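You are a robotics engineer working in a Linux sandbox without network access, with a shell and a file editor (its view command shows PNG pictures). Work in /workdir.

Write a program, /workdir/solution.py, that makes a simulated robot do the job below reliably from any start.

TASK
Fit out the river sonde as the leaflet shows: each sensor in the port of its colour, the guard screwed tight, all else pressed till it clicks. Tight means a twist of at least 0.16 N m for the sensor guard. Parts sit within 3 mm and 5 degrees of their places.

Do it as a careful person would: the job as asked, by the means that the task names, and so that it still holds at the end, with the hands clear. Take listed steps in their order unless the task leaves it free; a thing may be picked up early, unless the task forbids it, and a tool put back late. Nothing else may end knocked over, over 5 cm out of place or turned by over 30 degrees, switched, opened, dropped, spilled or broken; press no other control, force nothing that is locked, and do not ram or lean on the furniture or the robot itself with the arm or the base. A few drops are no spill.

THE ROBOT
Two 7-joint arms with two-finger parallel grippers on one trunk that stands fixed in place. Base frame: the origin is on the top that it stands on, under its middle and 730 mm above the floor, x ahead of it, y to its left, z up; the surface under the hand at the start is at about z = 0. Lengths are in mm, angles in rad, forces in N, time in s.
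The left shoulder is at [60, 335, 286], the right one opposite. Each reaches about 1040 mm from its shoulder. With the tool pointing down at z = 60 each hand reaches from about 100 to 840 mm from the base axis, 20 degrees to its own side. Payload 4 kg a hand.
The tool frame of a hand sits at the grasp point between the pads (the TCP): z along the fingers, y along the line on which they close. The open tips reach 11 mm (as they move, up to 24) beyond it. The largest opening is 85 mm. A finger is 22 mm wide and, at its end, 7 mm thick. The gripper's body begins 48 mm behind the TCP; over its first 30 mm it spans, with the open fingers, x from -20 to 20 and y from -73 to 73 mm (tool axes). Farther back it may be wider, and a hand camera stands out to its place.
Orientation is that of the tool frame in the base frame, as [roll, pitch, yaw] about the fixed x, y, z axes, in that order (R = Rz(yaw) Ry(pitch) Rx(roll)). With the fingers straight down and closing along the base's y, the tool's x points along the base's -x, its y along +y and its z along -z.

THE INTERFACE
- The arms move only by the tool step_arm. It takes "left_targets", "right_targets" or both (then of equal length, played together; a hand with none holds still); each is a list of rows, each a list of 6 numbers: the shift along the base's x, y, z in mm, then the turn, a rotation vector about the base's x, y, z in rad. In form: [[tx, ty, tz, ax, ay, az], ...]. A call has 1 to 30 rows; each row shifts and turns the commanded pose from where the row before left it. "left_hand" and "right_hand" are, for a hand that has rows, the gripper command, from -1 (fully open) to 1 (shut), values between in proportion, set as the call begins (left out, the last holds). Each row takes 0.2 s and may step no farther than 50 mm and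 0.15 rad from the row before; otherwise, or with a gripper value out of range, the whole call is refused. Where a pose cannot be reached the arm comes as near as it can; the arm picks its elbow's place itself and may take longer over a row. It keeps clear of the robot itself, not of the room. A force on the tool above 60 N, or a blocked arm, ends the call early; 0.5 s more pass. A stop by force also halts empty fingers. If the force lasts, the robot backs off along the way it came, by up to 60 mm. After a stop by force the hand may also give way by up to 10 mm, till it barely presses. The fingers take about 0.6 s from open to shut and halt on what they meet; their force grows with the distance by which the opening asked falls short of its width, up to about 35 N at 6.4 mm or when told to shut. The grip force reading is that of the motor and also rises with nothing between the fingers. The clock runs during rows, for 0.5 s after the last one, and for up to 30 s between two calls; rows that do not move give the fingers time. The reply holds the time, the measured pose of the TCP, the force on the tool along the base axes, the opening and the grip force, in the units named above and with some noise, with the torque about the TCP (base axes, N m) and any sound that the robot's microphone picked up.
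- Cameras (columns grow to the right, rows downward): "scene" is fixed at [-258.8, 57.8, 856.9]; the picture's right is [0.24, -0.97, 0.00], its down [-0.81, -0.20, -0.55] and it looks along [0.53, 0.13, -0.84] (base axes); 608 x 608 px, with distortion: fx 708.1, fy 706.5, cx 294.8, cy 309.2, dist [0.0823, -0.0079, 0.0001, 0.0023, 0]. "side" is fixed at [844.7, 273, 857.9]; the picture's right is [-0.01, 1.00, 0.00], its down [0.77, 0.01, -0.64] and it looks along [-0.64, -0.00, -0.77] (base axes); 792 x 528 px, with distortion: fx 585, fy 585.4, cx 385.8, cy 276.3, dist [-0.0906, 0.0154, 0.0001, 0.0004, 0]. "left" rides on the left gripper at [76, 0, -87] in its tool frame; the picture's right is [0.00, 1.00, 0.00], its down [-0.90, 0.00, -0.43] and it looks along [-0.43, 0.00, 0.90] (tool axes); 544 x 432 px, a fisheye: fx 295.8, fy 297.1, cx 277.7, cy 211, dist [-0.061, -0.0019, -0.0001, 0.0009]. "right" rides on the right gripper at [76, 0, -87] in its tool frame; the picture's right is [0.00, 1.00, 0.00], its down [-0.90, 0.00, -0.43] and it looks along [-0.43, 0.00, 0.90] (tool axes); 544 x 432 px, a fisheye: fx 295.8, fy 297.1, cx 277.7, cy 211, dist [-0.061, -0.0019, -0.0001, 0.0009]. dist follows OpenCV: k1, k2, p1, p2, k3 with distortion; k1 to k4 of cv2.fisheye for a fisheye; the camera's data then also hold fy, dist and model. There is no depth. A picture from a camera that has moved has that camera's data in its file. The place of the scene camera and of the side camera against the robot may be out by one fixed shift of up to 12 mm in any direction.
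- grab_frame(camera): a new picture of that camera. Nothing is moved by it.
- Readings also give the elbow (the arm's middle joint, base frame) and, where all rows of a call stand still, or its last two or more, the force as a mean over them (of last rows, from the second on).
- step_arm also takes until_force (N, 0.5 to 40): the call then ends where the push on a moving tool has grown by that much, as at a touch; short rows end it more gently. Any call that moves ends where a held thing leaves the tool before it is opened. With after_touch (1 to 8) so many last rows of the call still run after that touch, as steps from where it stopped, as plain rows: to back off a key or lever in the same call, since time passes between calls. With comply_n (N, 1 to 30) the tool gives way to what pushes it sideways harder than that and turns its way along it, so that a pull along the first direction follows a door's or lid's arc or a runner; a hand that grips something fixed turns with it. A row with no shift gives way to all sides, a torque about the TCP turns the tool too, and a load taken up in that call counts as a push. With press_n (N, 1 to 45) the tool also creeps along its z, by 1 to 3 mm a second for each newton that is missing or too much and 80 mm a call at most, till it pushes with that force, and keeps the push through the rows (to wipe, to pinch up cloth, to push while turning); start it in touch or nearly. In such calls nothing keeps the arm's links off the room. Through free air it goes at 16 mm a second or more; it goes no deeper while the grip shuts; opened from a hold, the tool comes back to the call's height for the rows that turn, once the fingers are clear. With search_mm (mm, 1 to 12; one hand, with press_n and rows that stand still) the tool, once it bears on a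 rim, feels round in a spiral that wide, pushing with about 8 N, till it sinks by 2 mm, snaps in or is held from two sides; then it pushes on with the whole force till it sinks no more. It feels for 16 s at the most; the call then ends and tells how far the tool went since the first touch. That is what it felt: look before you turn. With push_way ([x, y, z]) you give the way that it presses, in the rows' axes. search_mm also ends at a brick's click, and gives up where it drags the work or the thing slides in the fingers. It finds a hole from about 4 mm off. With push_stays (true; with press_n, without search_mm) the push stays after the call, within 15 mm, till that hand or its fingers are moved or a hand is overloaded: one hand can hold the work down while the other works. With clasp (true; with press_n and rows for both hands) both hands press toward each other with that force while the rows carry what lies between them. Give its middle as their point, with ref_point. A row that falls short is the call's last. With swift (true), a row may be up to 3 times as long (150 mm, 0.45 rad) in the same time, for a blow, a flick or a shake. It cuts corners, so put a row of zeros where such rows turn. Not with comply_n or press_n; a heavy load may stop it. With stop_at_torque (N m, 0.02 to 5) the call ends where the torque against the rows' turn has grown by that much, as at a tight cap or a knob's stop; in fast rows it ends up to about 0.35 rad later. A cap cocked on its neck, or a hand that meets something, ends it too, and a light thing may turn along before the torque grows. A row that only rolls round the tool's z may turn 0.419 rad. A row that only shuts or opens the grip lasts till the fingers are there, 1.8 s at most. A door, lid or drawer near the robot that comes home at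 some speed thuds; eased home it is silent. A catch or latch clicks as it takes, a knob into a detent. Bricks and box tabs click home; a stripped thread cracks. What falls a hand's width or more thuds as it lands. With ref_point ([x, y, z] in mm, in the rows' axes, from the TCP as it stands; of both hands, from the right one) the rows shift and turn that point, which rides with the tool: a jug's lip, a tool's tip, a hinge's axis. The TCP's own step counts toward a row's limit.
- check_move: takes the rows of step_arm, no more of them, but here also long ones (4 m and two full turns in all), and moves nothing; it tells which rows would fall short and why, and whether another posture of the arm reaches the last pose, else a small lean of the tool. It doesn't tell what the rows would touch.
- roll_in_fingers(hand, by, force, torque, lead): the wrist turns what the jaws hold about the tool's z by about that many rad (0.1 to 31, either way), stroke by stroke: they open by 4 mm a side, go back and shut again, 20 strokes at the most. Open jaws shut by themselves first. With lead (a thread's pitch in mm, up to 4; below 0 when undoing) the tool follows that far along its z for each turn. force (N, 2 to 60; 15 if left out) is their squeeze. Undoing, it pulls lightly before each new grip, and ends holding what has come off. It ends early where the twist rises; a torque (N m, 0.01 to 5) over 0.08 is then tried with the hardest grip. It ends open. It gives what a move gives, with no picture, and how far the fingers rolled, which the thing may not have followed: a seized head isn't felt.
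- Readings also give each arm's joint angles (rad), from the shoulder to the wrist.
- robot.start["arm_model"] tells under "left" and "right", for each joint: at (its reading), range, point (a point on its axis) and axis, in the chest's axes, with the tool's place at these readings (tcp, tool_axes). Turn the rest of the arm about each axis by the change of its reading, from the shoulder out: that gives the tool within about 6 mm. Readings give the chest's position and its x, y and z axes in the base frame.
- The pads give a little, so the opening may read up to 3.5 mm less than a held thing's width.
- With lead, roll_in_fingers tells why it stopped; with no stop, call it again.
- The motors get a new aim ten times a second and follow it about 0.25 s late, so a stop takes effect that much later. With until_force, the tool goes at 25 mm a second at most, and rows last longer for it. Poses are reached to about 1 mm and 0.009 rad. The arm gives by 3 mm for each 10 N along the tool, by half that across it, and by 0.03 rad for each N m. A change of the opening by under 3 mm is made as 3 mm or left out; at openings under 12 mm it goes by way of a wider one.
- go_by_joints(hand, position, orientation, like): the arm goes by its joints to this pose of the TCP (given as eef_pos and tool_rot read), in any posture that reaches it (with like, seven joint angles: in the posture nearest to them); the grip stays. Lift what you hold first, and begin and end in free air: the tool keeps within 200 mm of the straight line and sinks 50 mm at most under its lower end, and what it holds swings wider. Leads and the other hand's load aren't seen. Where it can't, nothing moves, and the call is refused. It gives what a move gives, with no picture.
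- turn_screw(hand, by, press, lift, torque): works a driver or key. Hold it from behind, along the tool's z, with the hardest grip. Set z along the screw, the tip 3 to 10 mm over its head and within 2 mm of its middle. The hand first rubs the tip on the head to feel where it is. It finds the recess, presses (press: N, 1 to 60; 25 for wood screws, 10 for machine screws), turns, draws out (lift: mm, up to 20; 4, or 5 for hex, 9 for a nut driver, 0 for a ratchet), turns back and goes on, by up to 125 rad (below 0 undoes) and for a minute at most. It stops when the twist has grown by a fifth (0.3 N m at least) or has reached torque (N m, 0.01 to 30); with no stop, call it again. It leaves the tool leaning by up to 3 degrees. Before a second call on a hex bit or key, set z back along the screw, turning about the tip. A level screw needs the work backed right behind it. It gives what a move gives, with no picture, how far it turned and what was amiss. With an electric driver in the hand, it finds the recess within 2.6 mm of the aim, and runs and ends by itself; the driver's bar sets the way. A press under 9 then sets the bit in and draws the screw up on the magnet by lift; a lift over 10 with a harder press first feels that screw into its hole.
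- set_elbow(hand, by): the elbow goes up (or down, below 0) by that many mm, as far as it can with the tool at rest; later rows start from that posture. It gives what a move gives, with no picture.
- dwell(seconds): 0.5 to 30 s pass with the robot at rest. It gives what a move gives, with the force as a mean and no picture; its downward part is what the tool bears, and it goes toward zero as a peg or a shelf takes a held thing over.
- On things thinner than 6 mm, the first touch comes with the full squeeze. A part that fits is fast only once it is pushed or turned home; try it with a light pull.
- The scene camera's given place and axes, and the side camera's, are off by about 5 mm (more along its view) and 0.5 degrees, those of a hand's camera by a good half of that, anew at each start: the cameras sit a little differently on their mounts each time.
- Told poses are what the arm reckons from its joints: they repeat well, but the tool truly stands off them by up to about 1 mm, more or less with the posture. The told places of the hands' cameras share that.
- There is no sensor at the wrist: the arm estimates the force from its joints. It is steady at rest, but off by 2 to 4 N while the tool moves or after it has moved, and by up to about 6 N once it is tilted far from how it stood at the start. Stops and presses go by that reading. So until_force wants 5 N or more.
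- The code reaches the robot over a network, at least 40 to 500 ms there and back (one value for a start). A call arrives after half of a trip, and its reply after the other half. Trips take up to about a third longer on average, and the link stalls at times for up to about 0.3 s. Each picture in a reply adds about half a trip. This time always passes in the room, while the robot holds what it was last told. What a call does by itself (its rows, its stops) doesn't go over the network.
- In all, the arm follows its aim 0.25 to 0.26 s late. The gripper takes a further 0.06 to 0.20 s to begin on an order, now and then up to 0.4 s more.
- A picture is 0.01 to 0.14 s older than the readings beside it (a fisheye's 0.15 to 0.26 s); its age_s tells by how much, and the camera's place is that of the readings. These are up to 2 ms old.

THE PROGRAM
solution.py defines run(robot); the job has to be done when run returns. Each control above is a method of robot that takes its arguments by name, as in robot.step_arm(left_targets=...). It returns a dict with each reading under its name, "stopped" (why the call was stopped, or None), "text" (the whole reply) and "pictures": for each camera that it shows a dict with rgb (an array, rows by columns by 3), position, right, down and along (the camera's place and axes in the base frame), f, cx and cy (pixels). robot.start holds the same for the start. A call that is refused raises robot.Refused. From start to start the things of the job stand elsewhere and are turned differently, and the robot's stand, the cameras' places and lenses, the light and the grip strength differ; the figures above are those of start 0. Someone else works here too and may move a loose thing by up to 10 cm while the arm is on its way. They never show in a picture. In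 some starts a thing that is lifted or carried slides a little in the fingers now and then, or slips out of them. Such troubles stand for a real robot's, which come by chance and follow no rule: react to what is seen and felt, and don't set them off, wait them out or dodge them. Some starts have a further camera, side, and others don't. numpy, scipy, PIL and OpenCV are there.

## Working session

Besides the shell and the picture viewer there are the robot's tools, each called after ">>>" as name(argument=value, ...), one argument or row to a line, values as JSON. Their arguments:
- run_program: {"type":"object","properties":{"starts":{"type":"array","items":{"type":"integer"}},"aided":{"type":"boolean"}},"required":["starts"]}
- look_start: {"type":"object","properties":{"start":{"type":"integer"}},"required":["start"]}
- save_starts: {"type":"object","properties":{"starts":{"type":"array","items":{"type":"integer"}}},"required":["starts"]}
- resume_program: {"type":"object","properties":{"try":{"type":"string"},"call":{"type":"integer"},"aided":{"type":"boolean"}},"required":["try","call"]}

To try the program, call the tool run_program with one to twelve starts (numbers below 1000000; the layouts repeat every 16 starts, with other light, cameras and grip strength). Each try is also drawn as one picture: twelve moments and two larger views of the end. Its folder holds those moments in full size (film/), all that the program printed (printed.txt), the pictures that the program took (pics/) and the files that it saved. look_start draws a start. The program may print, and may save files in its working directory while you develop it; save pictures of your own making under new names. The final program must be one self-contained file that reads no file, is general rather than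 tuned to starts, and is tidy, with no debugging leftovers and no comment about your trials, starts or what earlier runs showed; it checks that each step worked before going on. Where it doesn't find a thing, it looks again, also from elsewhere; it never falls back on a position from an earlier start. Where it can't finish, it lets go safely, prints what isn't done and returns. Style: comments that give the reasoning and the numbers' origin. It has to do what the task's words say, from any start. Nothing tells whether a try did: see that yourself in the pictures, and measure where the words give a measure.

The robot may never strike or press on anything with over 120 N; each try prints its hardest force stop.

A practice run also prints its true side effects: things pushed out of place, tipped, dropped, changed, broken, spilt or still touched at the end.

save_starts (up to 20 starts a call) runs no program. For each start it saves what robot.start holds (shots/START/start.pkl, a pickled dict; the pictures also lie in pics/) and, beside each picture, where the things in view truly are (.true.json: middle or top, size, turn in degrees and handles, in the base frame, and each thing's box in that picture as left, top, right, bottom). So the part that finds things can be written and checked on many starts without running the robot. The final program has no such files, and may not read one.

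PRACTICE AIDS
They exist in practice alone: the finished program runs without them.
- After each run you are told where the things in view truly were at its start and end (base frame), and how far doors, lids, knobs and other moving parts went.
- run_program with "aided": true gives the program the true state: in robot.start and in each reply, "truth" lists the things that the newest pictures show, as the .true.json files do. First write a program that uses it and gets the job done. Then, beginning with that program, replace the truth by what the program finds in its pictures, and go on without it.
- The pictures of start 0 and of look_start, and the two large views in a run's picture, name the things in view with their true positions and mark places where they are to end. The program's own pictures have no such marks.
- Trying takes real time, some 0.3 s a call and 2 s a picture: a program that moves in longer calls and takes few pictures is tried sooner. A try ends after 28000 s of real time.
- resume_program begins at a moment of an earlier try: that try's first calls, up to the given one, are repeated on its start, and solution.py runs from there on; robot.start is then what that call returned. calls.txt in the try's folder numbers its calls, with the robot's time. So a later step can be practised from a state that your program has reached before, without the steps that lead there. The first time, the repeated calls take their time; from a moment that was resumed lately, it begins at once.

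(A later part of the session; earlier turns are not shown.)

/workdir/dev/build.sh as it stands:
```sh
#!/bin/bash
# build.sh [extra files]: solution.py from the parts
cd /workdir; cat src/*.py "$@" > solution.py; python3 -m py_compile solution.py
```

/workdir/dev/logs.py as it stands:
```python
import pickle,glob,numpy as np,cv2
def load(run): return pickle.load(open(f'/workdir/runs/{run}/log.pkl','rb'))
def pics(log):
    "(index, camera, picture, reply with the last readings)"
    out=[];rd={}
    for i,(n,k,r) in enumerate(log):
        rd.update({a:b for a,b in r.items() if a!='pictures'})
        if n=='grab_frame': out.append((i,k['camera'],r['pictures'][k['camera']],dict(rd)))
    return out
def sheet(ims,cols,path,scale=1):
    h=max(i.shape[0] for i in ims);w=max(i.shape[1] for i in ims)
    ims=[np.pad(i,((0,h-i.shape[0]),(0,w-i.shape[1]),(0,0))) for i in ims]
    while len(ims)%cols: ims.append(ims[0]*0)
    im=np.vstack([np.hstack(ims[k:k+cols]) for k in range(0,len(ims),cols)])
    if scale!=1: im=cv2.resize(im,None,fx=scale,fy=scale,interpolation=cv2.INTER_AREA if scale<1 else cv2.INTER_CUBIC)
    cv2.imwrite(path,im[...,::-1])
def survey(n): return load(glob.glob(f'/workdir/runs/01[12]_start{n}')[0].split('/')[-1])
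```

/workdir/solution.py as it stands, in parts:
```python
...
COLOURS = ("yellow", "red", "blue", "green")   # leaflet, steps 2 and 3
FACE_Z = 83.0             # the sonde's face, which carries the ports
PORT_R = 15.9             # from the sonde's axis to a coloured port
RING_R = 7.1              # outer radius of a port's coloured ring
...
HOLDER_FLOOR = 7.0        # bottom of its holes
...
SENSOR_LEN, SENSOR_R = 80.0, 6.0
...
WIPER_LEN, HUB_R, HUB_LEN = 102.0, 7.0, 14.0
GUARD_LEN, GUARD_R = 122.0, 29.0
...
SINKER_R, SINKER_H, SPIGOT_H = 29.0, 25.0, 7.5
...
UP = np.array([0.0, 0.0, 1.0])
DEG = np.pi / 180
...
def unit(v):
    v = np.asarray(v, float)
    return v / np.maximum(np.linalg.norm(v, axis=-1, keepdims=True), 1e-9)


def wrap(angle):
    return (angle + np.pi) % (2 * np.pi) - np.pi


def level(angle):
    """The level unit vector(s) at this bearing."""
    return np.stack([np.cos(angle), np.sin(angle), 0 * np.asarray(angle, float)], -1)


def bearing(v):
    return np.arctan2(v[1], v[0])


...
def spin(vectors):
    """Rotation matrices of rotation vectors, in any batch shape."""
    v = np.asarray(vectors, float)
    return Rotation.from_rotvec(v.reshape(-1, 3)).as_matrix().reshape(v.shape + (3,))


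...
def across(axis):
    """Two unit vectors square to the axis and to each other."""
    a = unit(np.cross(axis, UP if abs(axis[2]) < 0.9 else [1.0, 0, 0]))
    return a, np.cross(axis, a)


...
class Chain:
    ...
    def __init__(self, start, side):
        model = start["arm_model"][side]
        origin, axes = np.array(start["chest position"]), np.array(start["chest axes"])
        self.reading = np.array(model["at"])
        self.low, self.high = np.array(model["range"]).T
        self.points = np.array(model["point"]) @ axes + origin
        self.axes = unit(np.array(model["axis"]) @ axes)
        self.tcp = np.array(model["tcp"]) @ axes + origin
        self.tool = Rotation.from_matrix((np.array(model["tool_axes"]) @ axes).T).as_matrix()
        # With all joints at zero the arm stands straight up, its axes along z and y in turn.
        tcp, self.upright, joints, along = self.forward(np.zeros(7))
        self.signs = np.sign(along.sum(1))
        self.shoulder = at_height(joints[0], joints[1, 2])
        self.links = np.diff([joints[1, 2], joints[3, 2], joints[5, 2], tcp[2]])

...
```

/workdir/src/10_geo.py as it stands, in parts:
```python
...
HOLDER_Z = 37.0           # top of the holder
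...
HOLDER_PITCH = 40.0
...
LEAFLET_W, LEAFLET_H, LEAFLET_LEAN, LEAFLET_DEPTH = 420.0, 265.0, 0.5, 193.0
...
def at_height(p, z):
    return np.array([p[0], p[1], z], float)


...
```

View /workdir/dev/o.png

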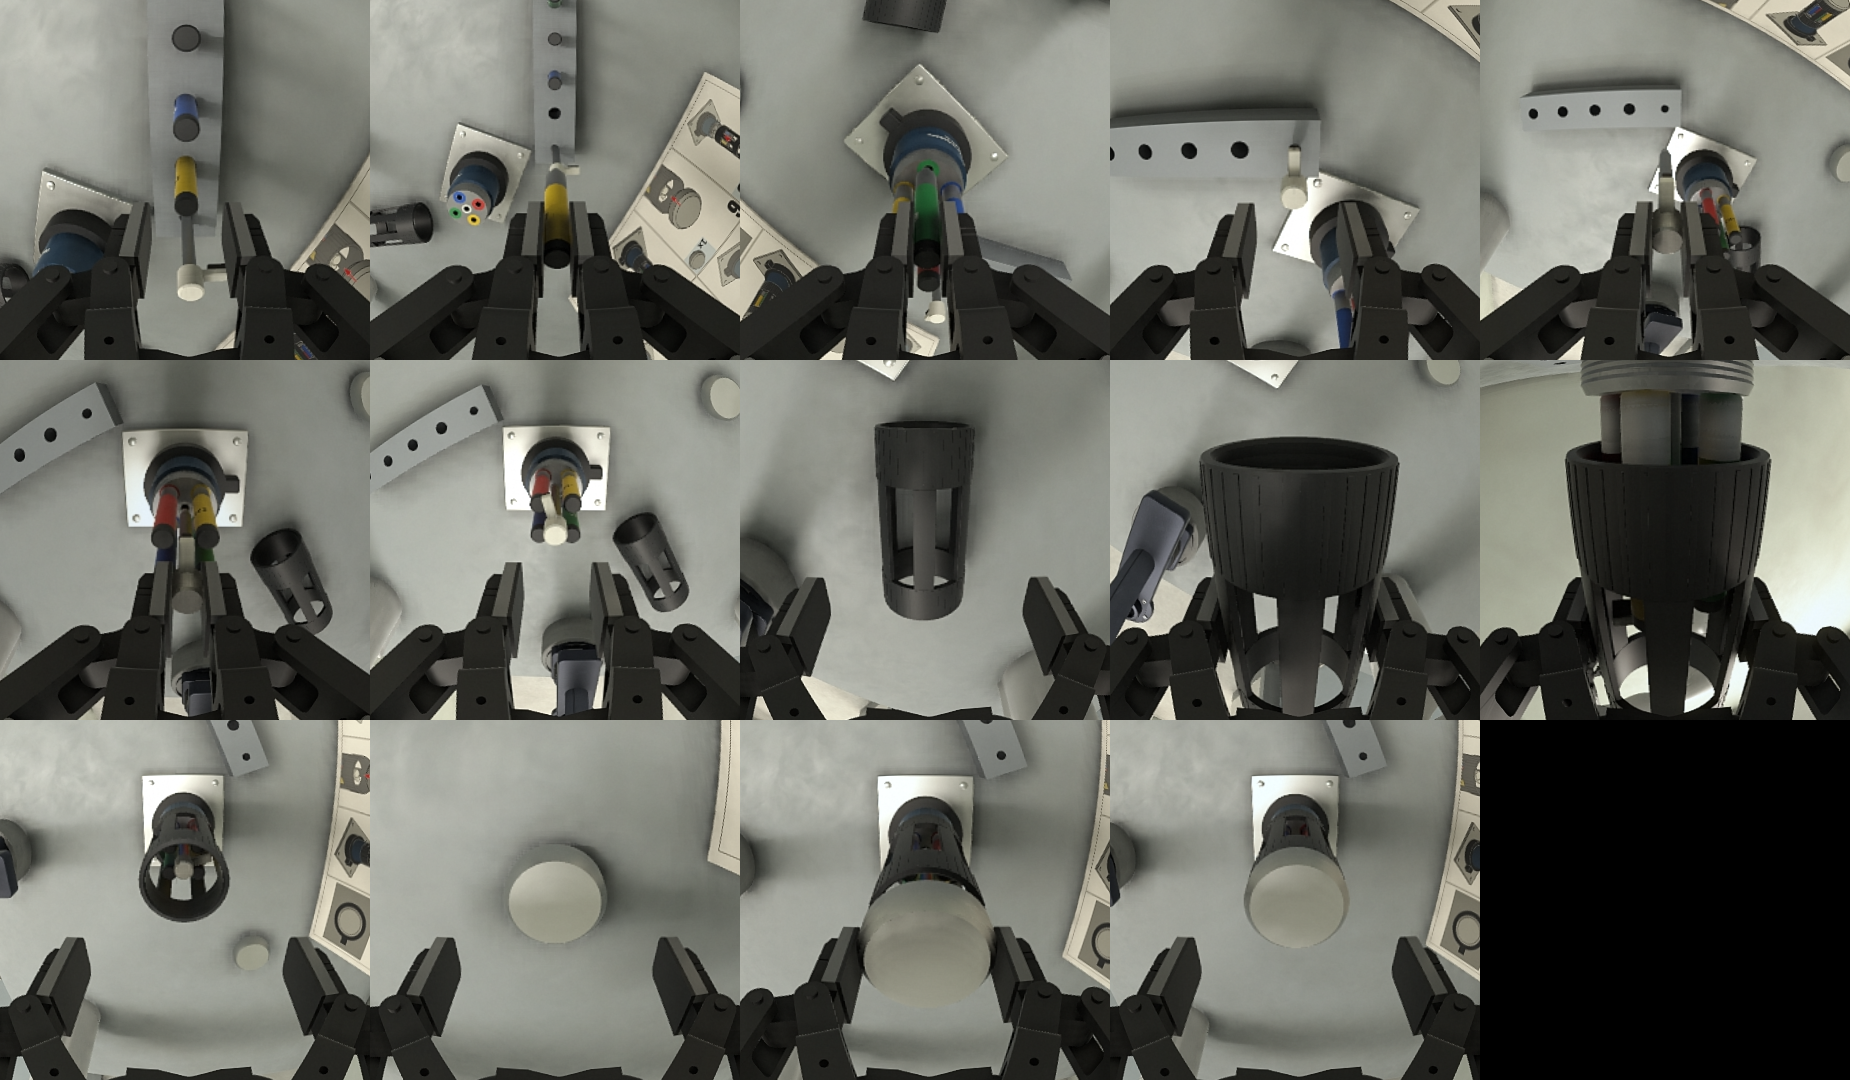

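```bash
cd /workdir; cat > src/20_view.py <<'E'


# --------------------------------------------------------------------------
# Pictures. Only the hand cameras are used: they can be taken to wherever a
# thing is, and their errors are those of the arm that has to reach it.
# --------------------------------------------------------------------------
CAMERA = np.array([76.0, 0.0, -87.0])     # in tool axes
# Half of the open gripper's outline, with a margin, in focal lengths from the picture's middle.
GRIPPER_OUTLINE = np.array([[0, 0.52], [0.21, 0.52], [0.34, 0.46], [0.28, 0.3], [0.28, 0.1], [0.43, 0.1],
                            [0.57, 0.27], [0.74, 0.29], [1.0, 0.55], [1.0, 0.8], [0, 0.8]])
# Where the four colours lie on the colour wheel once the bench is balanced to grey.
HUES = {"red": 0 * DEG, "yellow": 45 * DEG, "green": 136 * DEG, "blue": -134 * DEG}
WHEEL = np.array([[2, -1, -1] / np.sqrt(6), [0, 1, -1] / np.sqrt(2)])


# Features: each takes pixels in units of the bench's colour.
def light(rgb):
    return rgb.mean(-1)


def dark(rgb):
    """1 for black plastic, 0 for the bench even in shadow (over 0.7 of its usual light)."""
    return np.clip((0.72 - light(rgb)) / 0.3, 0, 1)


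def cream(rgb):
    """Paper and the wiper's head are lighter and yellower than anything grey."""
    return np.log(light(rgb) + 0.05) + 3 * (rgb[..., 0] - rgb[..., 2]) / (light(rgb) + 0.15)


def tinted(colour):
    """Linear in the pixel, so that a blurred edge stays where it is."""
    way = level(HUES[colour])[:2] @ WHEEL
    return lambda rgb: rgb @ way


def coloured(colour):
    """1 for this colour, 0 for grey and for hues over 34 degrees away."""
    def feature(rgb):
        along, aside = (rgb @ (level(HUES[colour] + k * np.pi / 2)[:2] @ WHEEL) for k in (0, 1))
        return np.clip((along - 1.5 * np.abs(aside)) / (light(rgb) + 0.15) / 0.35, 0, 1)
    return feature


class View:
    """A hand camera's picture, and the way between places and pixels."""

    def __init__(self, picture, arm):
        self.arm, self.tool = arm, arm.pose
        self.told_place = np.array(picture["position"], float)
        self.told_axes = Rotation.from_matrix(np.array([picture[k] for k in ("right", "down", "along")]).T).as_matrix()
        self.f = np.array([picture["f"], picture["fy"]])
        self.middle = np.array([picture["cx"], picture["cy"]])
        self.dist = picture["dist"]
        rgb = np.asarray(picture["rgb"], np.float32)
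        self.clear = np.zeros(rgb.shape[:2], np.uint8)
        cv2.circle(self.clear, tuple(self.middle.astype(int).tolist()), int(0.96 * self.f[0]), 1, -1)
        for side in (1, -1):
            cv2.fillPoly(self.clear, [(GRIPPER_OUTLINE * [side, 1] * self.f + self.middle).astype(np.int32)], 0)
        self.rgb = rgb / np.maximum(np.median(rgb[self.clear > 0], axis=0), 1)

    @property
    def place(self):
        return self.told_place + self.told_axes @ self.arm.mount[:3]

    def pixels(self, points):
        q = (np.asarray(points, float) - self.place) @ (self.told_axes @ spin(self.arm.mount[3:]))
        r = np.hypot(q[..., 0], q[..., 1]) + 1e-9
        angle = np.minimum(np.arctan2(r, q[..., 2]), 1.6)
        radius = angle * np.polyval(list(self.dist[::-1]) + [1], angle ** 2)
        return q[..., :2] * (radius / r)[..., None] * self.f + self.middle

    def at(self, pixels):
        """The colours at rows and columns of pixels, and whether each is in the clear."""
        u, v = np.moveaxis(pixels.astype(np.float32), -1, 0)
        return (cv2.remap(self.rgb, u, v, cv2.INTER_LINEAR, borderMode=cv2.BORDER_REPLICATE),
                cv2.remap(self.clear, u, v, cv2.INTER_NEAREST) > 0)

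    def hide(self, points):
        """Strikes the convex body with these points on its outline off the picture."""
        pixels = self.pixels(points).reshape(-1, 2)
        pixels = pixels[np.linalg.norm((pixels - self.middle) / self.f, axis=1) < 1.25]
        if len(pixels) > 2:
            cv2.fillConvexPoly(self.clear, cv2.convexHull(pixels.astype(np.int32)), 0)

    def hide_ball(self, centre, radius):
        self.hide(circle(centre, unit(centre - self.place), radius, 12)[0])

    def edges(self, points, outward, feature, reach):
        """Searches up to `reach` pixels across an outline for the steepest fall of a
        feature: the pixels found, the ways searched and the fall per pixel."""
        start = self.pixels(points)
        way = unit(self.pixels(points + 0.2 * outward) - start)
        steps = np.arange(-reach - 2, reach + 2.01, 0.25)
        profile = feature(self.at(start[:, None] + steps[:, None] * way[:, None])[0])
        fall = -4 * gaussian_filter1d(profile, 3, axis=1, order=1, mode="nearest")
        rows, k = np.arange(len(start)), 8 + fall[:, 8:-8].argmax(1)
        before, peak, after = fall[rows, k - 1], fall[rows, k], fall[rows, k + 1]
        shift = steps[k] + 0.25 * np.clip(0.5 * (before - after) / np.minimum(before - 2 * peak + after, -1e-9), -1, 1)
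        inside = ((start > 3) & (start < np.array(self.clear.shape[::-1]) - 4)).all(1)
        return start + shift[:, None] * way, way, peak * inside


# Outlines: points, and at each a way that leads out of the region.
def circle(centre, axis, radius, n=36):
    a, b = across(axis)
    angles = np.linspace(0, 2 * np.pi, n, endpoint=False)[:, None]
    radial = np.cos(angles) * a + np.sin(angles) * b
    return centre + radius * radial, radial


def facing(eye, base, axis, radius, share):
    """Ways out from a cylinder's axis to the side that the eye sees; a share of 1 or -1 gives its edges."""
    to_eye = eye - base - ((eye - base) @ axis) * axis
    angles = np.arccos(min(radius / np.linalg.norm(to_eye), 0.99)) * np.asarray(share, float)[:, None]
    return np.cos(angles) * unit(to_eye) + np.sin(angles) * np.cross(axis, unit(to_eye))


def flanks(eye, base, axis, radius, low, high, n=14):
    radial = np.repeat(facing(eye, base, axis, radius, [-1, 1]), n, axis=0)
    return base + np.tile(np.linspace(low, high, n), 2)[:, None] * axis + radius * radial, radial


def arc(eye, base, axis, radius, height, outward, n=11, far=False):
    """The near (or far) half of a cylinder's rim; the region ends there along outward * axis."""
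    radial = facing(eye, base, axis, radius, np.linspace(-0.7, 0.7, n)) * (-1 if far else 1)
    return base + height * axis + radius * radial, np.tile(outward * axis, (n, 1))


def fit(outlines, spread, reaches=(6, 3, 2), start=None):
    """Moves a model's outlines onto the edges in the pictures. outlines(x) lists
    (view, feature, least fall, points, ways out); x is expected to be zero, give
    or take `spread`. Returns x and the share of the outlines that found an edge."""
    spread = np.asarray(spread, float)
    x = np.zeros(len(spread)) if start is None else np.asarray(start, float)
    for reach in reaches:
        found = [view.edges(points, outward, feature, reach) + (least,)
                 for view, feature, least, points, outward in outlines(x)]
        pixels, ways = (np.vstack([f[k] for f in found]) for k in (0, 1))
        sharp = np.concatenate([fall > least for _, _, fall, least in found])

        def gaps(x):
            model = np.vstack([view.pixels(points) for view, _, _, points, _ in outlines(x)])
            return ((model - pixels) * ways).sum(1)

        def costs(x):
            # Neighbouring points share their errors, so each counts as good to a pixel only.
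            gap = gaps(x)[sharp]
            return np.r_[gap / (1 + (gap / (0.25 * reach)) ** 2) ** 0.3, x / spread]

        x = least_squares(costs, x, x_scale=spread, max_nfev=15).x
    return x, np.mean(sharp & (np.abs(gaps(x)) < 1))


class Area:
    """A grid over the bench, on which the views vote for a thing's place."""
    CELL = 2.0

    def __init__(self, views, low=(-100, -500), high=(740, 620)):
        self.views = views
        x, y = np.meshgrid(np.arange(low[0], high[0], self.CELL), np.arange(low[1], high[1], self.CELL))
        self.points = np.stack([x, y, 0 * x], -1)
        self.free = np.ones(x.shape, bool)
        self.seen = {}

    def layer(self, feature, z):
        """A feature at this height, averaged over the views. Only what truly is at that
        height coincides in all of them; a lone witness among several counts for less."""
        if z not in self.seen:
            self.seen[z] = [view.at(view.pixels(self.points + z * UP)) for view in self.views]
        total = sum((feature(rgb).T * clear.T).T for rgb, clear in self.seen[z])
        count = sum(clear.astype(np.float32) for _, clear in self.seen[z])
        return (total.T / np.maximum(count, min(len(self.views), 1.5)).T).T.astype(np.float32)

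    def match(self, stencils, angles=(0.0,), blur=2.0):
        """The place and angle at which stencils (layer, points, weight) gather the most."""
        best = (-np.inf, None, None)
        for angle in angles:
            score = 0
            for layer, points, weight in stencils:
                cells = np.round(np.reshape(points, (-1, 3)) @ spin(UP * angle).T / self.CELL).astype(int)
                half = np.abs(cells).max()
                kernel = np.zeros((2 * half + 1,) * 2, np.float32)
                np.add.at(kernel, (cells[:, 1] + half, cells[:, 0] + half), np.divide(weight, len(cells)))
                score = score + cv2.filter2D(layer, -1, kernel, borderType=cv2.BORDER_CONSTANT)
            score = np.where(self.free, cv2.GaussianBlur(score, (0, 0), blur / self.CELL), -1)
            k = np.unravel_index(score.argmax(), score.shape)
            best = max(best, (float(score[k]), self.points[k], angle), key=lambda b: b[0])
        return best


def patch(xs, ys):
    return np.array([(x, y, 0.0) for x in xs for y in ys])
E
cat > src/30_find.py <<'E'


# --------------------------------------------------------------------------
# Finding things. A part's pose is (base, axes): the base is the middle of the
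# end that goes on first, z runs from there along the part, and the wiper's x
# is the way its brush points. A search gives a score, 1 at the very best, and
# a rough pose; a fit makes that exact.
# --------------------------------------------------------------------------
# The ports as the leaflet shows them from above, by their bearing from the way the brush points.
PORT_BEARINGS = {"red": 45 * DEG, "blue": 135 * DEG, "green": -135 * DEG, "yellow": -45 * DEG}
ORIGIN = np.zeros(3)


def port(sonde, name):
    middle, angle = sonde
    return middle + (PORT_R * level(angle + PORT_BEARINGS[name]) if name in COLOURS else 0)


def lying(angle):
    """The axes of a part that lies on the bench with its top toward this bearing."""
    return spin(UP * angle) @ spin([0, np.pi / 2, 0])


def search_leaflet(area):
    """By its lower edge: paper beyond, bench before, and bench again past both ends."""
    paper = np.clip(area.layer(cream, 2.0), -0.1, 0.45)
    along, past = np.arange(-204, 205, 4), np.r_[-240:-214:2, 216:241:2]
    score, foot, angle = area.match([(paper, patch([4, 8], along), 2), (paper, patch([-6, -10], along), -2),
                                     (paper, patch([4, 8], past), -0.4)], np.arange(-80, 81, 2) * DEG)
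    return score, (foot, level(angle))


def search_sonde(area):
    ring = circle(ORIGIN, UP, RING_R - 2, 12)[0]
    stencils = [(area.layer(coloured(c), FACE_Z), port((ORIGIN, 0.0), c) + ring, 0.25) for c in COLOURS]
    score, middle, angle = area.match(stencils, np.arange(-180, 180, 10) * DEG)
    return score, (middle + FACE_Z * UP, angle)


def search_sensor(area, colour):
    """Upright in the holder: its sleeve shows from the side, its black cap from above."""
    sleeve = np.mean([area.layer(coloured(colour), HOLDER_FLOOR + s) for s in (36.0, 48.0, 60.0, 70.0)], axis=0)
    cap = area.layer(dark, HOLDER_FLOOR + SENSOR_LEN)
    score, place, _ = area.match([(sleeve * (0.75 + 0.25 * cap), ORIGIN, 1)], blur=3)
    return score, (place + HOLDER_FLOOR * UP, np.eye(3))


def search_wiper(area):
    """Upright in the holder: a cream disc with a cream arm, grey all round."""
    head = np.clip(area.layer(cream, HOLDER_FLOOR + WIPER_LEN - 1), -0.2, 0.6)
    stencils = [(head, patch([-3, 0, 3], [-3, 0, 3]), 1.2), (head, patch([10, 13, 16, 19], [0]), 0.6),
                (head, np.vstack([patch([12, 16, 20], [-9, 9]), patch([-3, 0, 3], [-13, 13]),
                                  patch([-13, 28], [-3, 0, 3])]), -1.8)]
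    score, place, angle = area.match(stencils, np.arange(-180, 180, 15) * DEG, blur=1.5)
    return score, (place + HOLDER_FLOOR * UP, spin(UP * angle))


def search_guard(area):
    """Lying on the bench: a black oblong with light all round. Its ends are told apart later."""
    black = area.layer(dark, GUARD_R)
    along, aside = np.arange(-56, 57, 4), np.arange(-24, 25, 4)
    stencils = [(black, patch(along, aside), 1), (black, patch(along, [-39, -35, 35, 39]), -0.8),
                (black, patch([-80, -74, 74, 80], aside), -0.4)]
    score, middle, angle = area.match(stencils, np.arange(0, 180, 6) * DEG)
    return score, (middle + GUARD_R * UP - GUARD_LEN / 2 * level(angle), lying(angle))


def search_sinker(area):
    """Steel is lighter than the bench from one side and darker from another, so
    only the direction of its edges is used: square to the radius, all round."""
    def edge_way(rgb):
        dy, dx = np.gradient(cv2.GaussianBlur(np.log(light(rgb) + 0.05), (0, 0), 0.8))
        return np.stack([dx * dx - dy * dy, 2 * dx * dy], -1) / (dx * dx + dy * dy + 0.012 ** 2)[..., None]

    ways = area.layer(edge_way, SINKER_H)
    rim, radial = circle(ORIGIN, UP, SINKER_R - 2, 72)
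    double = level(2 * bearing(radial.T))
    score, middle, _ = area.match([(ways[..., k].copy(), rim, double[:, k]) for k in (0, 1)], blur=1.5)
    return score, (middle, np.eye(3))
E
cat > dev/off.py <<'E'
import sys,numpy as np,time,types
sys.path[:0]=['/workdir','/workdir/dev']
import solution as S
from logs import *
from scipy.spatial.transform import Rotation as Rot
np.set_printoptions(precision=2,suppress=True,linewidth=170)
class A:
    def __init__(s,side): s.side=side; s.mount=np.zeros(6)
def views(log,arms=None):
    arms=arms or {k:A(k) for k in('left','right')}; out=[]
    for i,c,p,rd in pics(log):
        if c not in arms: continue
        a=arms[c]; a.pose=(np.array(rd[c+'_eef_pos']),Rot.from_euler('xyz',rd[c+'_tool_rot']).as_matrix())
        v=S.View(p,a); v.i=i; v.rd=rd; v.raw=p['rgb']; v.truth=truth(log[i][2]); out.append(v)
    return out
NAMES={'optical sensor':'yellow','turbidity sensor':'red','pH sensor':'blue','conductivity sensor':'green','sensor wiper':'wiper','sensor guard':'guard','steel sinker':'sinker','sonde leaflet':'leaflet','sensor holder':'holder'}
def truth(r): return {NAMES.get(t['name'],t['name']):t for t in r.get('truth',[])}
E
cat > dev/t4.py <<'E'
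from off import *
for n in range(16):
    L=survey(n);T=truth(L[0][2]);V=views(L)[:int(sys.argv[1])];t=time.time()
    for v in V:
        for a,b,r in S.TRUNK:
            for c in np.linspace(a,b,12): v.hide_ball(c,r+6)
    a=S.Area(V)
    s,(foot,inw)=S.search_leaflet(a);tl=T['leaflet'];ti=S.level((tl['yaw']+90)*S.DEG);tf=np.array(tl['centre'])-96*ti
    out=f"{n:2} leaf {s:.2f} {(foot-tf)@ti:4.0f} {(foot-tf)@np.cross(S.UP,ti):4.0f} {S.wrap(S.bearing(inw)-S.bearing(ti))/S.DEG:3.0f}"
    for v in V:
        for y in range(-215,215,43): v.hide(foot+np.array([[(0.5*z)*inw+(y+d)*np.cross(S.UP,inw)+z*S.UP for d in(0,43)] for z in np.linspace(-4,270,8)]))
    a=S.Area(V)
    s,(m,an)=S.search_sonde(a);out+=f" |sonde {s:.2f} {m[0]:4.0f} {m[1]:4.0f} {an/S.DEG:4.0f}"
    a.free&=np.linalg.norm(a.points-m*[1,1,0],axis=-1)>55
    for c in S.COLOURS:
        s,(p,R)=S.search_sensor(a,c);out+=f" |{c[0]} {s:.2f} {np.linalg.norm(p[:2]-T[c]['centre'][:2]):3.0f}"
    s,(p,R)=S.search_wiper(a);out+=f" |w {s:.2f} {np.linalg.norm(p[:2]+7*R[:2,0]-T['wiper']['centre'][:2]):3.0f} {S.wrap(S.bearing(R[:,0])-(T['wiper']['yaw']+90)*S.DEG)/S.DEG:4.0f}"
    s,(p,R)=S.search_guard(a);out+=f" |G {s:.2f} {np.linalg.norm(p+61*R[:,2]-T['guard']['centre']):3.0f} {(S.bearing(R[:,2])/S.DEG-T['guard']['yaw']+90)%180-90:3.0f}"
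    s,(p,R)=S.search_sinker(a);out+=f" |S {s:.2f} {np.linalg.norm(p[:2]-T['sinker']['centre'][:2]):3.0f}"
    print(out,f'{time.time()-t:.1f}s')
E
dev/build.sh; python dev/t4.py 2
```

```text
 0 leaf 0.89  197 -151 107 |sonde 0.74  284  112  -50 |y 0.48   3 |r 0.52   4 |b 0.49   4 |g 0.48   4 |w 0.95 100 -114 |G 0.69   3  -0 |S 0.48   5 9.9s
 1 leaf 0.59    2   -4   1 |sonde 0.76  270   28    0 |y 0.71   2 |r 0.37   5 |b 0.59   4 |g 0.06   5 |w 1.25  35 -127 |G 0.60   3   2 |S 0.61   5 9.7s
 2 leaf 0.87    1    1   1 |sonde 0.65  222   30   10 |y 0.42   6 |r 0.08   5 |b 0.14   7 |g 0.15   4 |w 0.97  30 -111 |G 0.52   2   2 |S 0.55   6 8.1s
 3 leaf 0.83   -0   -3   1 |sonde 0.42  220 -122    0 |y 0.73   5 |r 0.61   3 |b 0.66   4 |g 0.34   5 |w 1.27  36 -131 |G 0.59   1  -1 |S 0.58   2 10.2s
 4 leaf 0.67    5    3   0 |sonde 0.72  320   84    0 |y 0.58   2 |r 0.51   9 |b 0.52   9 |g 0.18   9 |w 1.19  77  -63 |G 0.61   6   2 |S 0.61   3 10.0s
 5 leaf 0.92    4   -8   1 |sonde 0.73  222   80    0 |y 0.35   6 |r 0.46   4 |b 0.34   5 |g 0.35   4 |w 0.79 415  -67 |G 0.66   4  -2 |S 0.63   4 8.2s
 6 leaf 0.65    2 -149   0 |sonde 0.68  282  112  -40 |y 0.56   2 |r 0.57   3 |b 0.56   2 |g 0.51   3 |w 1.35 100 -128 |G 0.65   2  -2 |S 0.83   4 8.6s
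 7 leaf 0.79    5    2   0 |sonde 0.79  322   80    0 |y 0.53   2 |r 0.52   4 |b 0.52   2 |g 0.41   2 |w 1.05  51  -35 |G 0.20 395 -13 |S 0.68   1 10.4s
 8 leaf 0.66    5    2   0 |sonde 0.75  284  112  -40 |y 0.45   2 |r 0.51   3 |b 0.42   3 |g 0.43   1 |w 0.88 105 -133 |G 0.68   3  -1 |S 0.61   2 10.4s
 9 leaf 0.76    4   -0   1 |sonde 0.70  222  -22    0 |y 0.48   4 |r 0.55   6 |b 0.65   5 |g 0.26   7 |w 1.07  70  -97 |G 0.74   7  -1 |S 0.70   2 10.4s
10 leaf 0.83    2    1  -1 |sonde 0.60  272  128   10 |y 0.24 323 |r 0.47   3 |b 0.41   3 |g 0.44   2 |w 1.00   4    3 |G 0.62   6   1 |S 0.54   2 11.2s
11 leaf 0.63    3   -4   1 |sonde 0.68  270   28   10 |y 0.36   4 |r 0.03 539 |b 0.11   5 |g 0.07   6 |w 1.00  44 -135 |G 0.65   3   1 |S 0.67   4 11.3s
12 leaf 0.87  193 -260  74 |sonde 0.74  222  -16    0 |y 0.78   5 |r 0.37   7 |b 0.37   6 |g 0.17   8 |w 0.96  11  140 |G 0.55   9   1 |S 0.56   4 11.8s
13 leaf 0.76   -0    1   1 |sonde 0.72  318   82   10 |y 0.57   9 |r 0.30   9 |b 0.51   9 |g 0.04  10 |w 0.93  10  -70 |G 0.31 314   2 |S 0.58   2 10.9s
14 leaf 0.94   -1    0   1 |sonde 0.68  218  -18   10 |y 0.46   5 |r 0.45   6 |b 0.60   4 |g 0.23   4 |w 0.98  10  -90 |G 0.48   6   1 |S 0.65   5 10.7s
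15 leaf 0.66    1   -1   1 |sonde 0.70  270   30    0 |y 0.56   1 |r 0.43   8 |b 0.41   8 |g 0.24   6 |w 0.93  12   10 |G 0.42  27  26 |S 0.58   1 10.5s
```

```bash
cd /workdir; python - <<'E'
s=open('src/20_view.py').read()
i=s.index('class Area:')
s=s[:i]+'''class Area:
    """A grid over the bench, on which the views vote for a thing's place."""

    def __init__(self, views, middle=(320, 60), reach=(420, 560), cell=2.0):
        self.views, self.cell = views, cell
        x, y = np.meshgrid(*(np.arange(m - r, m + r, cell) for m, r in zip(middle, np.broadcast_to(reach, 2))))
        self.points = np.stack([x, y, 0 * x], -1)
        self.free = np.ones(x.shape, bool)
        self.seen = {}

    def layer(self, feature, z):
        """A feature at this height, averaged over the views. Only what truly is at that
        height coincides in all of them; a lone witness among several counts for less."""
        if z not in self.seen:
            self.seen[z] = [view.at(view.pixels(self.points + z * UP)) for view in self.views]
        total = sum((feature(rgb).T * clear.T).T for rgb, clear in self.seen[z])
        count = sum(clear.astype(np.float32) for _, clear in self.seen[z])
        return (total.T / np.maximum(count, min(len(self.views), 1.5)).T).T.astype(np.float32)

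    def match(self, stencils, angles=(0.0,), blur=2.0):
        """The score, place and angle at which the stencils gather the most.
        Each is a layer, followed by pairs of points and their weight in all."""
        best = (-np.inf, None, None)
        for angle in angles:
            score = 0
            for layer, *parts in stencils:
                points = np.vstack([points for points, _ in parts])
                weights = np.concatenate([np.ones(len(points)) * weight / len(points) for points, weight in parts])
                cells = np.round(points @ spin(UP * angle).T / self.cell).astype(int)
                half = np.abs(cells).max(0)
                kernel = np.zeros((2 * half[1] + 1, 2 * half[0] + 1), np.float32)
                np.add.at(kernel, (cells[:, 1] + half[1], cells[:, 0] + half[0]), weights)
                score = score + cv2.filter2D(layer, -1, kernel, borderType=cv2.BORDER_CONSTANT)
            score = np.where(self.free, cv2.GaussianBlur(score, (0, 0), blur / self.cell), -1)
            k = np.unravel_index(score.argmax(), score.shape)
            best = max(best, (float(score[k]), self.points[k], angle), key=lambda b: b[0])
        return best


def patch(xs, ys):
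    return np.array([(x, y, 0.0) for x in xs for y in ys])


def ring(radius, n=12):
    return circle(np.zeros(3), UP, radius, n)[0]
'''
open('src/20_view.py','w').write(s)
s=open('src/30_find.py').read()
i=s.index('def search_leaflet')
s=s[:i]+'''def slot(holder, k):
    """The holder has four holes for sensors and then a narrower one for the wiper."""
    middle, angle = holder
    return at_height(middle + (k - 2) * HOLDER_PITCH * level(angle), HOLDER_FLOOR)


def search_leaflet(area, facing_angle):
    """By its outline: paper within, none before its lower edge or past its slanted sides."""
    def paper(z):
        return np.clip(area.layer(cream, z), -0.1, 0.45)

    along, half = np.arange(-200, 201, 4), LEAFLET_W / 2
    stencils = [(paper(2.0), (patch([4, 8], along), 1.2), (patch([-6, -10], along), -1.2))]
    for z in (20.0, 60.0, 100.0, 140.0):
        stencils.append((paper(z), (patch([LEAFLET_LEAN * z], [6 - half, half - 6]), 0.25),
                         (patch([LEAFLET_LEAN * z], [-10 - half, half + 10]), -0.25)))
    score, foot, angle = area.match(stencils, facing_angle + np.arange(-44, 45, 2) * DEG, blur=3)
    return score, (foot, level(angle))


def search_sonde(area):
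    stencils = [(area.layer(coloured(c), FACE_Z), (port((ORIGIN, 0.0), c) + ring(RING_R - 2), 0.25)) for c in COLOURS]
    score, middle, angle = area.match(stencils, np.arange(-180, 180, 10) * DEG)
    return score, (middle + FACE_Z * UP, angle)


def sleeve_layer(area, colour):
    return np.mean([area.layer(coloured(colour), HOLDER_FLOOR + s) for s in (40.0, 54.0, 68.0)], axis=0)


def search_holder(area, filled):
    """By its five holes. A sensor shows a sleeve from the side and a black cap from
    above, the wiper a cream head, and an empty hole is a black dot."""
    sleeves = np.max([sleeve_layer(area, colour) for colour in COLOURS], axis=0)
    caps, holes = area.layer(dark, HOLDER_FLOOR + SENSOR_LEN), area.layer(dark, HOLDER_Z)
    head = np.clip(area.layer(cream, HOLDER_FLOOR + WIPER_LEN), -0.2, 0.6)
    stencils = []
    for k, full in enumerate(filled):
        centre = at_height(slot((ORIGIN, 0.0), k), 0)
        inner, outer = centre + ring(2.5), centre + ring(12)
        if not full:
            stencils.append((holes, (inner, 0.2), (outer, -0.2)))
        elif k < 4:
            stencils += [(sleeves, (inner, 0.2), (outer, -0.1)), (caps, (inner, 0.12), (outer, -0.12))]
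        else:
            stencils.append((head, (inner, 0.2), (outer, -0.2)))
    score, middle, angle = area.match(stencils, np.arange(-180, 180, 4) * DEG)
    return score, (middle, angle)


def search_guard(area):
    """Lying on the bench: a black oblong with light all round. Its ends are told apart later."""
    along, aside = np.arange(-56, 57, 4), np.arange(-24, 25, 4)
    stencil = (area.layer(dark, GUARD_R), (patch(along, aside), 1), (patch(along, [-39, -35, 35, 39]), -0.8),
               (patch([-80, -74, 74, 80], aside), -0.4))
    score, middle, angle = area.match([stencil], np.arange(0, 180, 6) * DEG)
    return score, (middle + GUARD_R * UP - GUARD_LEN / 2 * level(angle), lying(angle))


def search_sinker(area):
    """Steel is lighter than the bench from one side and darker from another, so
    only the direction of its edges is used: square to the radius, all round."""
    def edge_way(rgb):
        dy, dx = np.gradient(cv2.GaussianBlur(np.log(light(rgb) + 0.05), (0, 0), 0.8))
        return np.stack([dx * dx - dy * dy, 2 * dx * dy], -1) / (dx * dx + dy * dy + 0.012 ** 2)[..., None]

    ways, rim = area.layer(edge_way, SINKER_H), ring(SINKER_R - 2, 72)
    double = level(2 * bearing(rim.T))
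    score, middle, _ = area.match([(ways[..., k].copy(), (rim, double[:, k])) for k in (0, 1)], blur=1.5)
    return score, (middle, np.eye(3))
'''
open('src/30_find.py','w').write(s)
E
cat > dev/t4.py <<'E'
from off import *
for n in range(16):
    L=survey(n);T=truth(L[0][2]);V=views(L)[:int(sys.argv[1])];t=time.time()
    for v in V:
        for a,b,r in S.TRUNK:
            for c in np.linspace(a,b,12): v.hide_ball(c,r+6)
    s,(m,an)=S.search_sonde(S.Area(V));out=f"{n:2} sonde {s:.2f} {m[0]:4.0f} {m[1]:4.0f} {an/S.DEG:4.0f} {time.time()-t:.1f}s"
    s,(foot,inw)=S.search_leaflet(S.Area(V,cell=4),an);tl=T['leaflet'];ti=S.level((tl['yaw']+90)*S.DEG);tf=np.array(tl['centre'])-96*ti
    out+=f" |leaf {s:.2f} {(foot-tf)@ti:4.0f} {(foot-tf)@np.cross(S.UP,ti):4.0f} {S.wrap(S.bearing(inw)-S.bearing(ti))/S.DEG:3.0f} {time.time()-t:.1f}s"
    for v in V:
        for y in range(-215,215,43): v.hide(foot+np.array([[(0.5*z)*inw+(y+d)*np.cross(S.UP,inw)+z*S.UP for d in(0,43)] for z in np.linspace(-4,270,8)]))
    a=S.Area(V,cell=3)
    a.free&=np.linalg.norm(a.points-m*[1,1,0],axis=-1)>55
    s,h=S.search_holder(a,[1]*5);out+=f" |H {s:.2f} {np.linalg.norm(h[0][:2]-T['holder']['centre'][:2]):3.0f} {S.wrap(h[1]-T['holder']['yaw']*S.DEG)/S.DEG:4.0f} {time.time()-t:.1f}s"
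    a=S.Area(V)
    a.free&=np.linalg.norm(a.points-m*[1,1,0],axis=-1)>55
    s,(p,R)=S.search_guard(a);out+=f" |G {s:.2f} {np.linalg.norm(p+61*R[:,2]-T['guard']['centre']):3.0f} {(S.bearing(R[:,2])/S.DEG-T['guard']['yaw']+90)%180-90:3.0f}"
    s,(p,R)=S.search_sinker(a);out+=f" |S {s:.2f} {np.linalg.norm(p[:2]-T['sinker']['centre'][:2]):3.0f}"
    print(out,f'{time.time()-t:.1f}s')
E
dev/build.sh; python dev/t4.py 2 & python dev/t4.py 4 > /tmp/o4; wait; echo; cat /tmp/o4
```

```text
 0 sonde 0.74  284  112  -50 2.2s |leaf 0.84    4   -1  -1 3.4s |H 0.68   4    1 8.8s |G 0.69   3  -0 |S 0.48   5 9.6s
 1 sonde 0.76  270   28    0 2.0s |leaf 0.73    4   -6   1 3.1s |H 0.57   2    0 9.1s |G 0.60   3   2 |S 0.61   5 10.0s
 2 sonde 0.65  222   30   10 2.0s |leaf 0.91    3   -1   1 3.2s |H 0.34   5    1 9.7s |G 0.52   2   2 |S 0.55   6 10.7s
 3 sonde 0.42  220 -122    0 2.1s |leaf 0.63    2   -3   1 3.4s |H 0.69   2    0 9.2s |G 0.59   1  -1 |S 0.58   2 10.0s
 4 sonde 0.72  320   84    0 2.1s |leaf 0.78    5    1   0 3.3s |H 0.53   6    1 9.3s |G 0.61   6   2 |S 0.61   3 10.1s
 5 sonde 0.73  222   80    0 1.9s |leaf 0.76    4   -6   1 3.0s |H 0.52   5    2 9.1s |G 0.66   4  -2 |S 0.63   4 9.9s
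 6 sonde 0.68  282  112  -40 2.0s |leaf 0.72    1   -1   0 3.5s |H 0.74   2    1 9.9s |G 0.65   2  -2 |S 0.83   4 10.7s
 7 sonde 0.79  322   80    0 2.1s |leaf 0.83    5    2   0 3.3s |H 0.70   1    2 9.1s |G 0.20 395 -13 |S 0.68   1 9.7s
 8 sonde 0.75  284  112  -40 1.9s |leaf 0.82    5    2   0 3.1s |H 0.65   1   -1 8.8s |G 0.68   3  -1 |S 0.61   2 9.6s
 9 sonde 0.70  222  -22    0 1.9s |leaf 0.88    4   -2   1 3.0s |H 0.66   6   -4 8.7s |G 0.74   7  -1 |S 0.70   2 9.4s
10 sonde 0.60  272  128   10 1.6s |leaf 0.83   -0    1  -1 2.4s |H 0.56   1   -1 6.9s |G 0.62   6   1 |S 0.54   2 7.5s
11 sonde 0.68  270   28   10 1.5s |leaf 0.76    3   -4   1 2.3s |H 0.36   3    0 6.9s |G 0.65   3   1 |S 0.67   4 7.6s
12 sonde 0.74  222  -16    0 1.6s |leaf 0.68    2    6   0 2.5s |H 0.52   8   -3 7.7s |G 0.55   9   1 |S 0.56   4 8.7s
13 sonde 0.72  318   82   10 2.4s |leaf 0.91   -0   -1   1 3.7s |H 0.46  10    2 10.6s |G 0.29 315   2 |S 0.58   2 11.4s
14 sonde 0.68  218  -18   10 2.0s |leaf 0.87   -2   -2   1 3.2s |H 0.63   5   -1 9.2s |G 0.48   6   1 |S 0.65   5 10.0s
15 sonde 0.70  270   30    0 1.9s |leaf 0.73   -1   -5   1 3.1s |H 0.57   5    1 9.0s |G 0.42  27  26 |S 0.58   1 9.8s

 0 sonde 0.70  284  112  -50 2.3s |leaf 0.98    1    3  -1 3.6s |H 0.95   4    1 10.1s |G 0.75   3  -0 |S 0.74   5 11.1s
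 1 sonde 0.71  270   28    0 2.2s |leaf 0.95    4   -6   1 3.7s |H 0.84   3    0 9.8s |G 0.68   3  -4 |S 0.72   3 10.8s
 2 sonde 0.63  222   30    0 2.2s |leaf 0.99    3    3  -1 3.3s |H 0.67   2    1 9.3s |G 0.71   2   2 |S 0.75   3 10.3s
 3 sonde 0.66  220 -120    0 2.4s |leaf 0.93    2   -3   1 3.7s |H 0.85   2    0 9.7s |G 0.76   1  -1 |S 0.84   2 10.5s
 4 sonde 0.71  320   80    0 2.0s |leaf 0.97    5    1   0 3.2s |H 0.75   3    1 9.3s |G 0.78   3   2 |S 0.66   1 10.3s
 5 sonde 0.68  222   80    0 2.1s |leaf 0.97    4   -6   1 3.3s |H 0.76   5   -2 9.5s |G 0.68   3  -2 |S 0.69   4 10.4s
 6 sonde 0.61  282  112  -50 2.1s |leaf 0.94    4   -3   0 3.5s |H 0.96   1    1 9.8s |G 0.71   4  -2 |S 0.79   4 10.8s
 7 sonde 0.78  320   80    0 2.1s |leaf 1.03    5    2   0 3.5s |H 0.92   1    2 9.6s |G 0.40   1  -1 |S 0.78   1 10.5s
 8 sonde 0.66  286  112  -40 1.7s |leaf 0.99    5    2   0 3.1s |H 0.92   1   -1 9.1s |G 0.75   5  -1 |S 0.73   3 9.8s
 9 sonde 0.63  222  -20  -10 1.6s |leaf 1.02    4   -2   1 2.5s |H 0.72   4    0 7.1s |G 0.80   4  -1 |S 0.78   2 7.8s
10 sonde 0.62  272  130   10 1.6s |leaf 0.95   -0    1   1 2.4s |H 0.68   6    3 7.1s |G 0.70   3   1 |S 0.71   8 7.8s
11 sonde 0.65  272   30    0 1.8s |leaf 0.96    3   -4   1 2.9s |H 0.79   4    0 10.4s |G 0.77   5   1 |S 0.71   2 11.5s
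12 sonde 0.66  220  -18    0 2.5s |leaf 0.97    3    2   0 4.0s |H 0.74   4    1 9.9s |G 0.77   2   1 |S 0.71   3 10.8s
13 sonde 0.73  320   80    0 2.3s |leaf 1.04   -0   -1   1 3.5s |H 0.69   5    2 9.8s |G 0.56   5   2 |S 0.70   1 10.8s
14 sonde 0.61  220  -20    0 2.1s |leaf 0.98    2   -2   1 3.2s |H 0.70   2   -1 8.8s |G 0.68   5   1 |S 0.75   3 9.6s
15 sonde 0.67  270   28    0 1.6s |leaf 0.88    3   -5   1 2.6s |H 0.72   5    1 8.4s |G 0.63   4   2 |S 0.82   2 9.6s
```

```bash
cd /workdir; python - <<'E'
import sys;sys.path.insert(0,'dev')
from logs import *
ims=[]
for r,i,(x,y) in(('005',6,(285,305)),('006',3,(277,215)),('006',9,(277,245)),('006',12,(277,245)),('005',12,(277,245)),('005',39,(277,245))):
    L=load(r+'_start1')
    im=L[i][2]['pictures']['right']['rgb'][y-70:y+70,x-(20 if i==6 else 35):x+(50 if i==6 else 35)]
    ims.append(np.clip(cv2.resize(im,None,fx=4,fy=4,interpolation=cv2.INTER_CUBIC)*1.25,0,255).astype(np.uint8))
sheet(ims,6,'dev/o.png')
E
```

```text
(no output)
```

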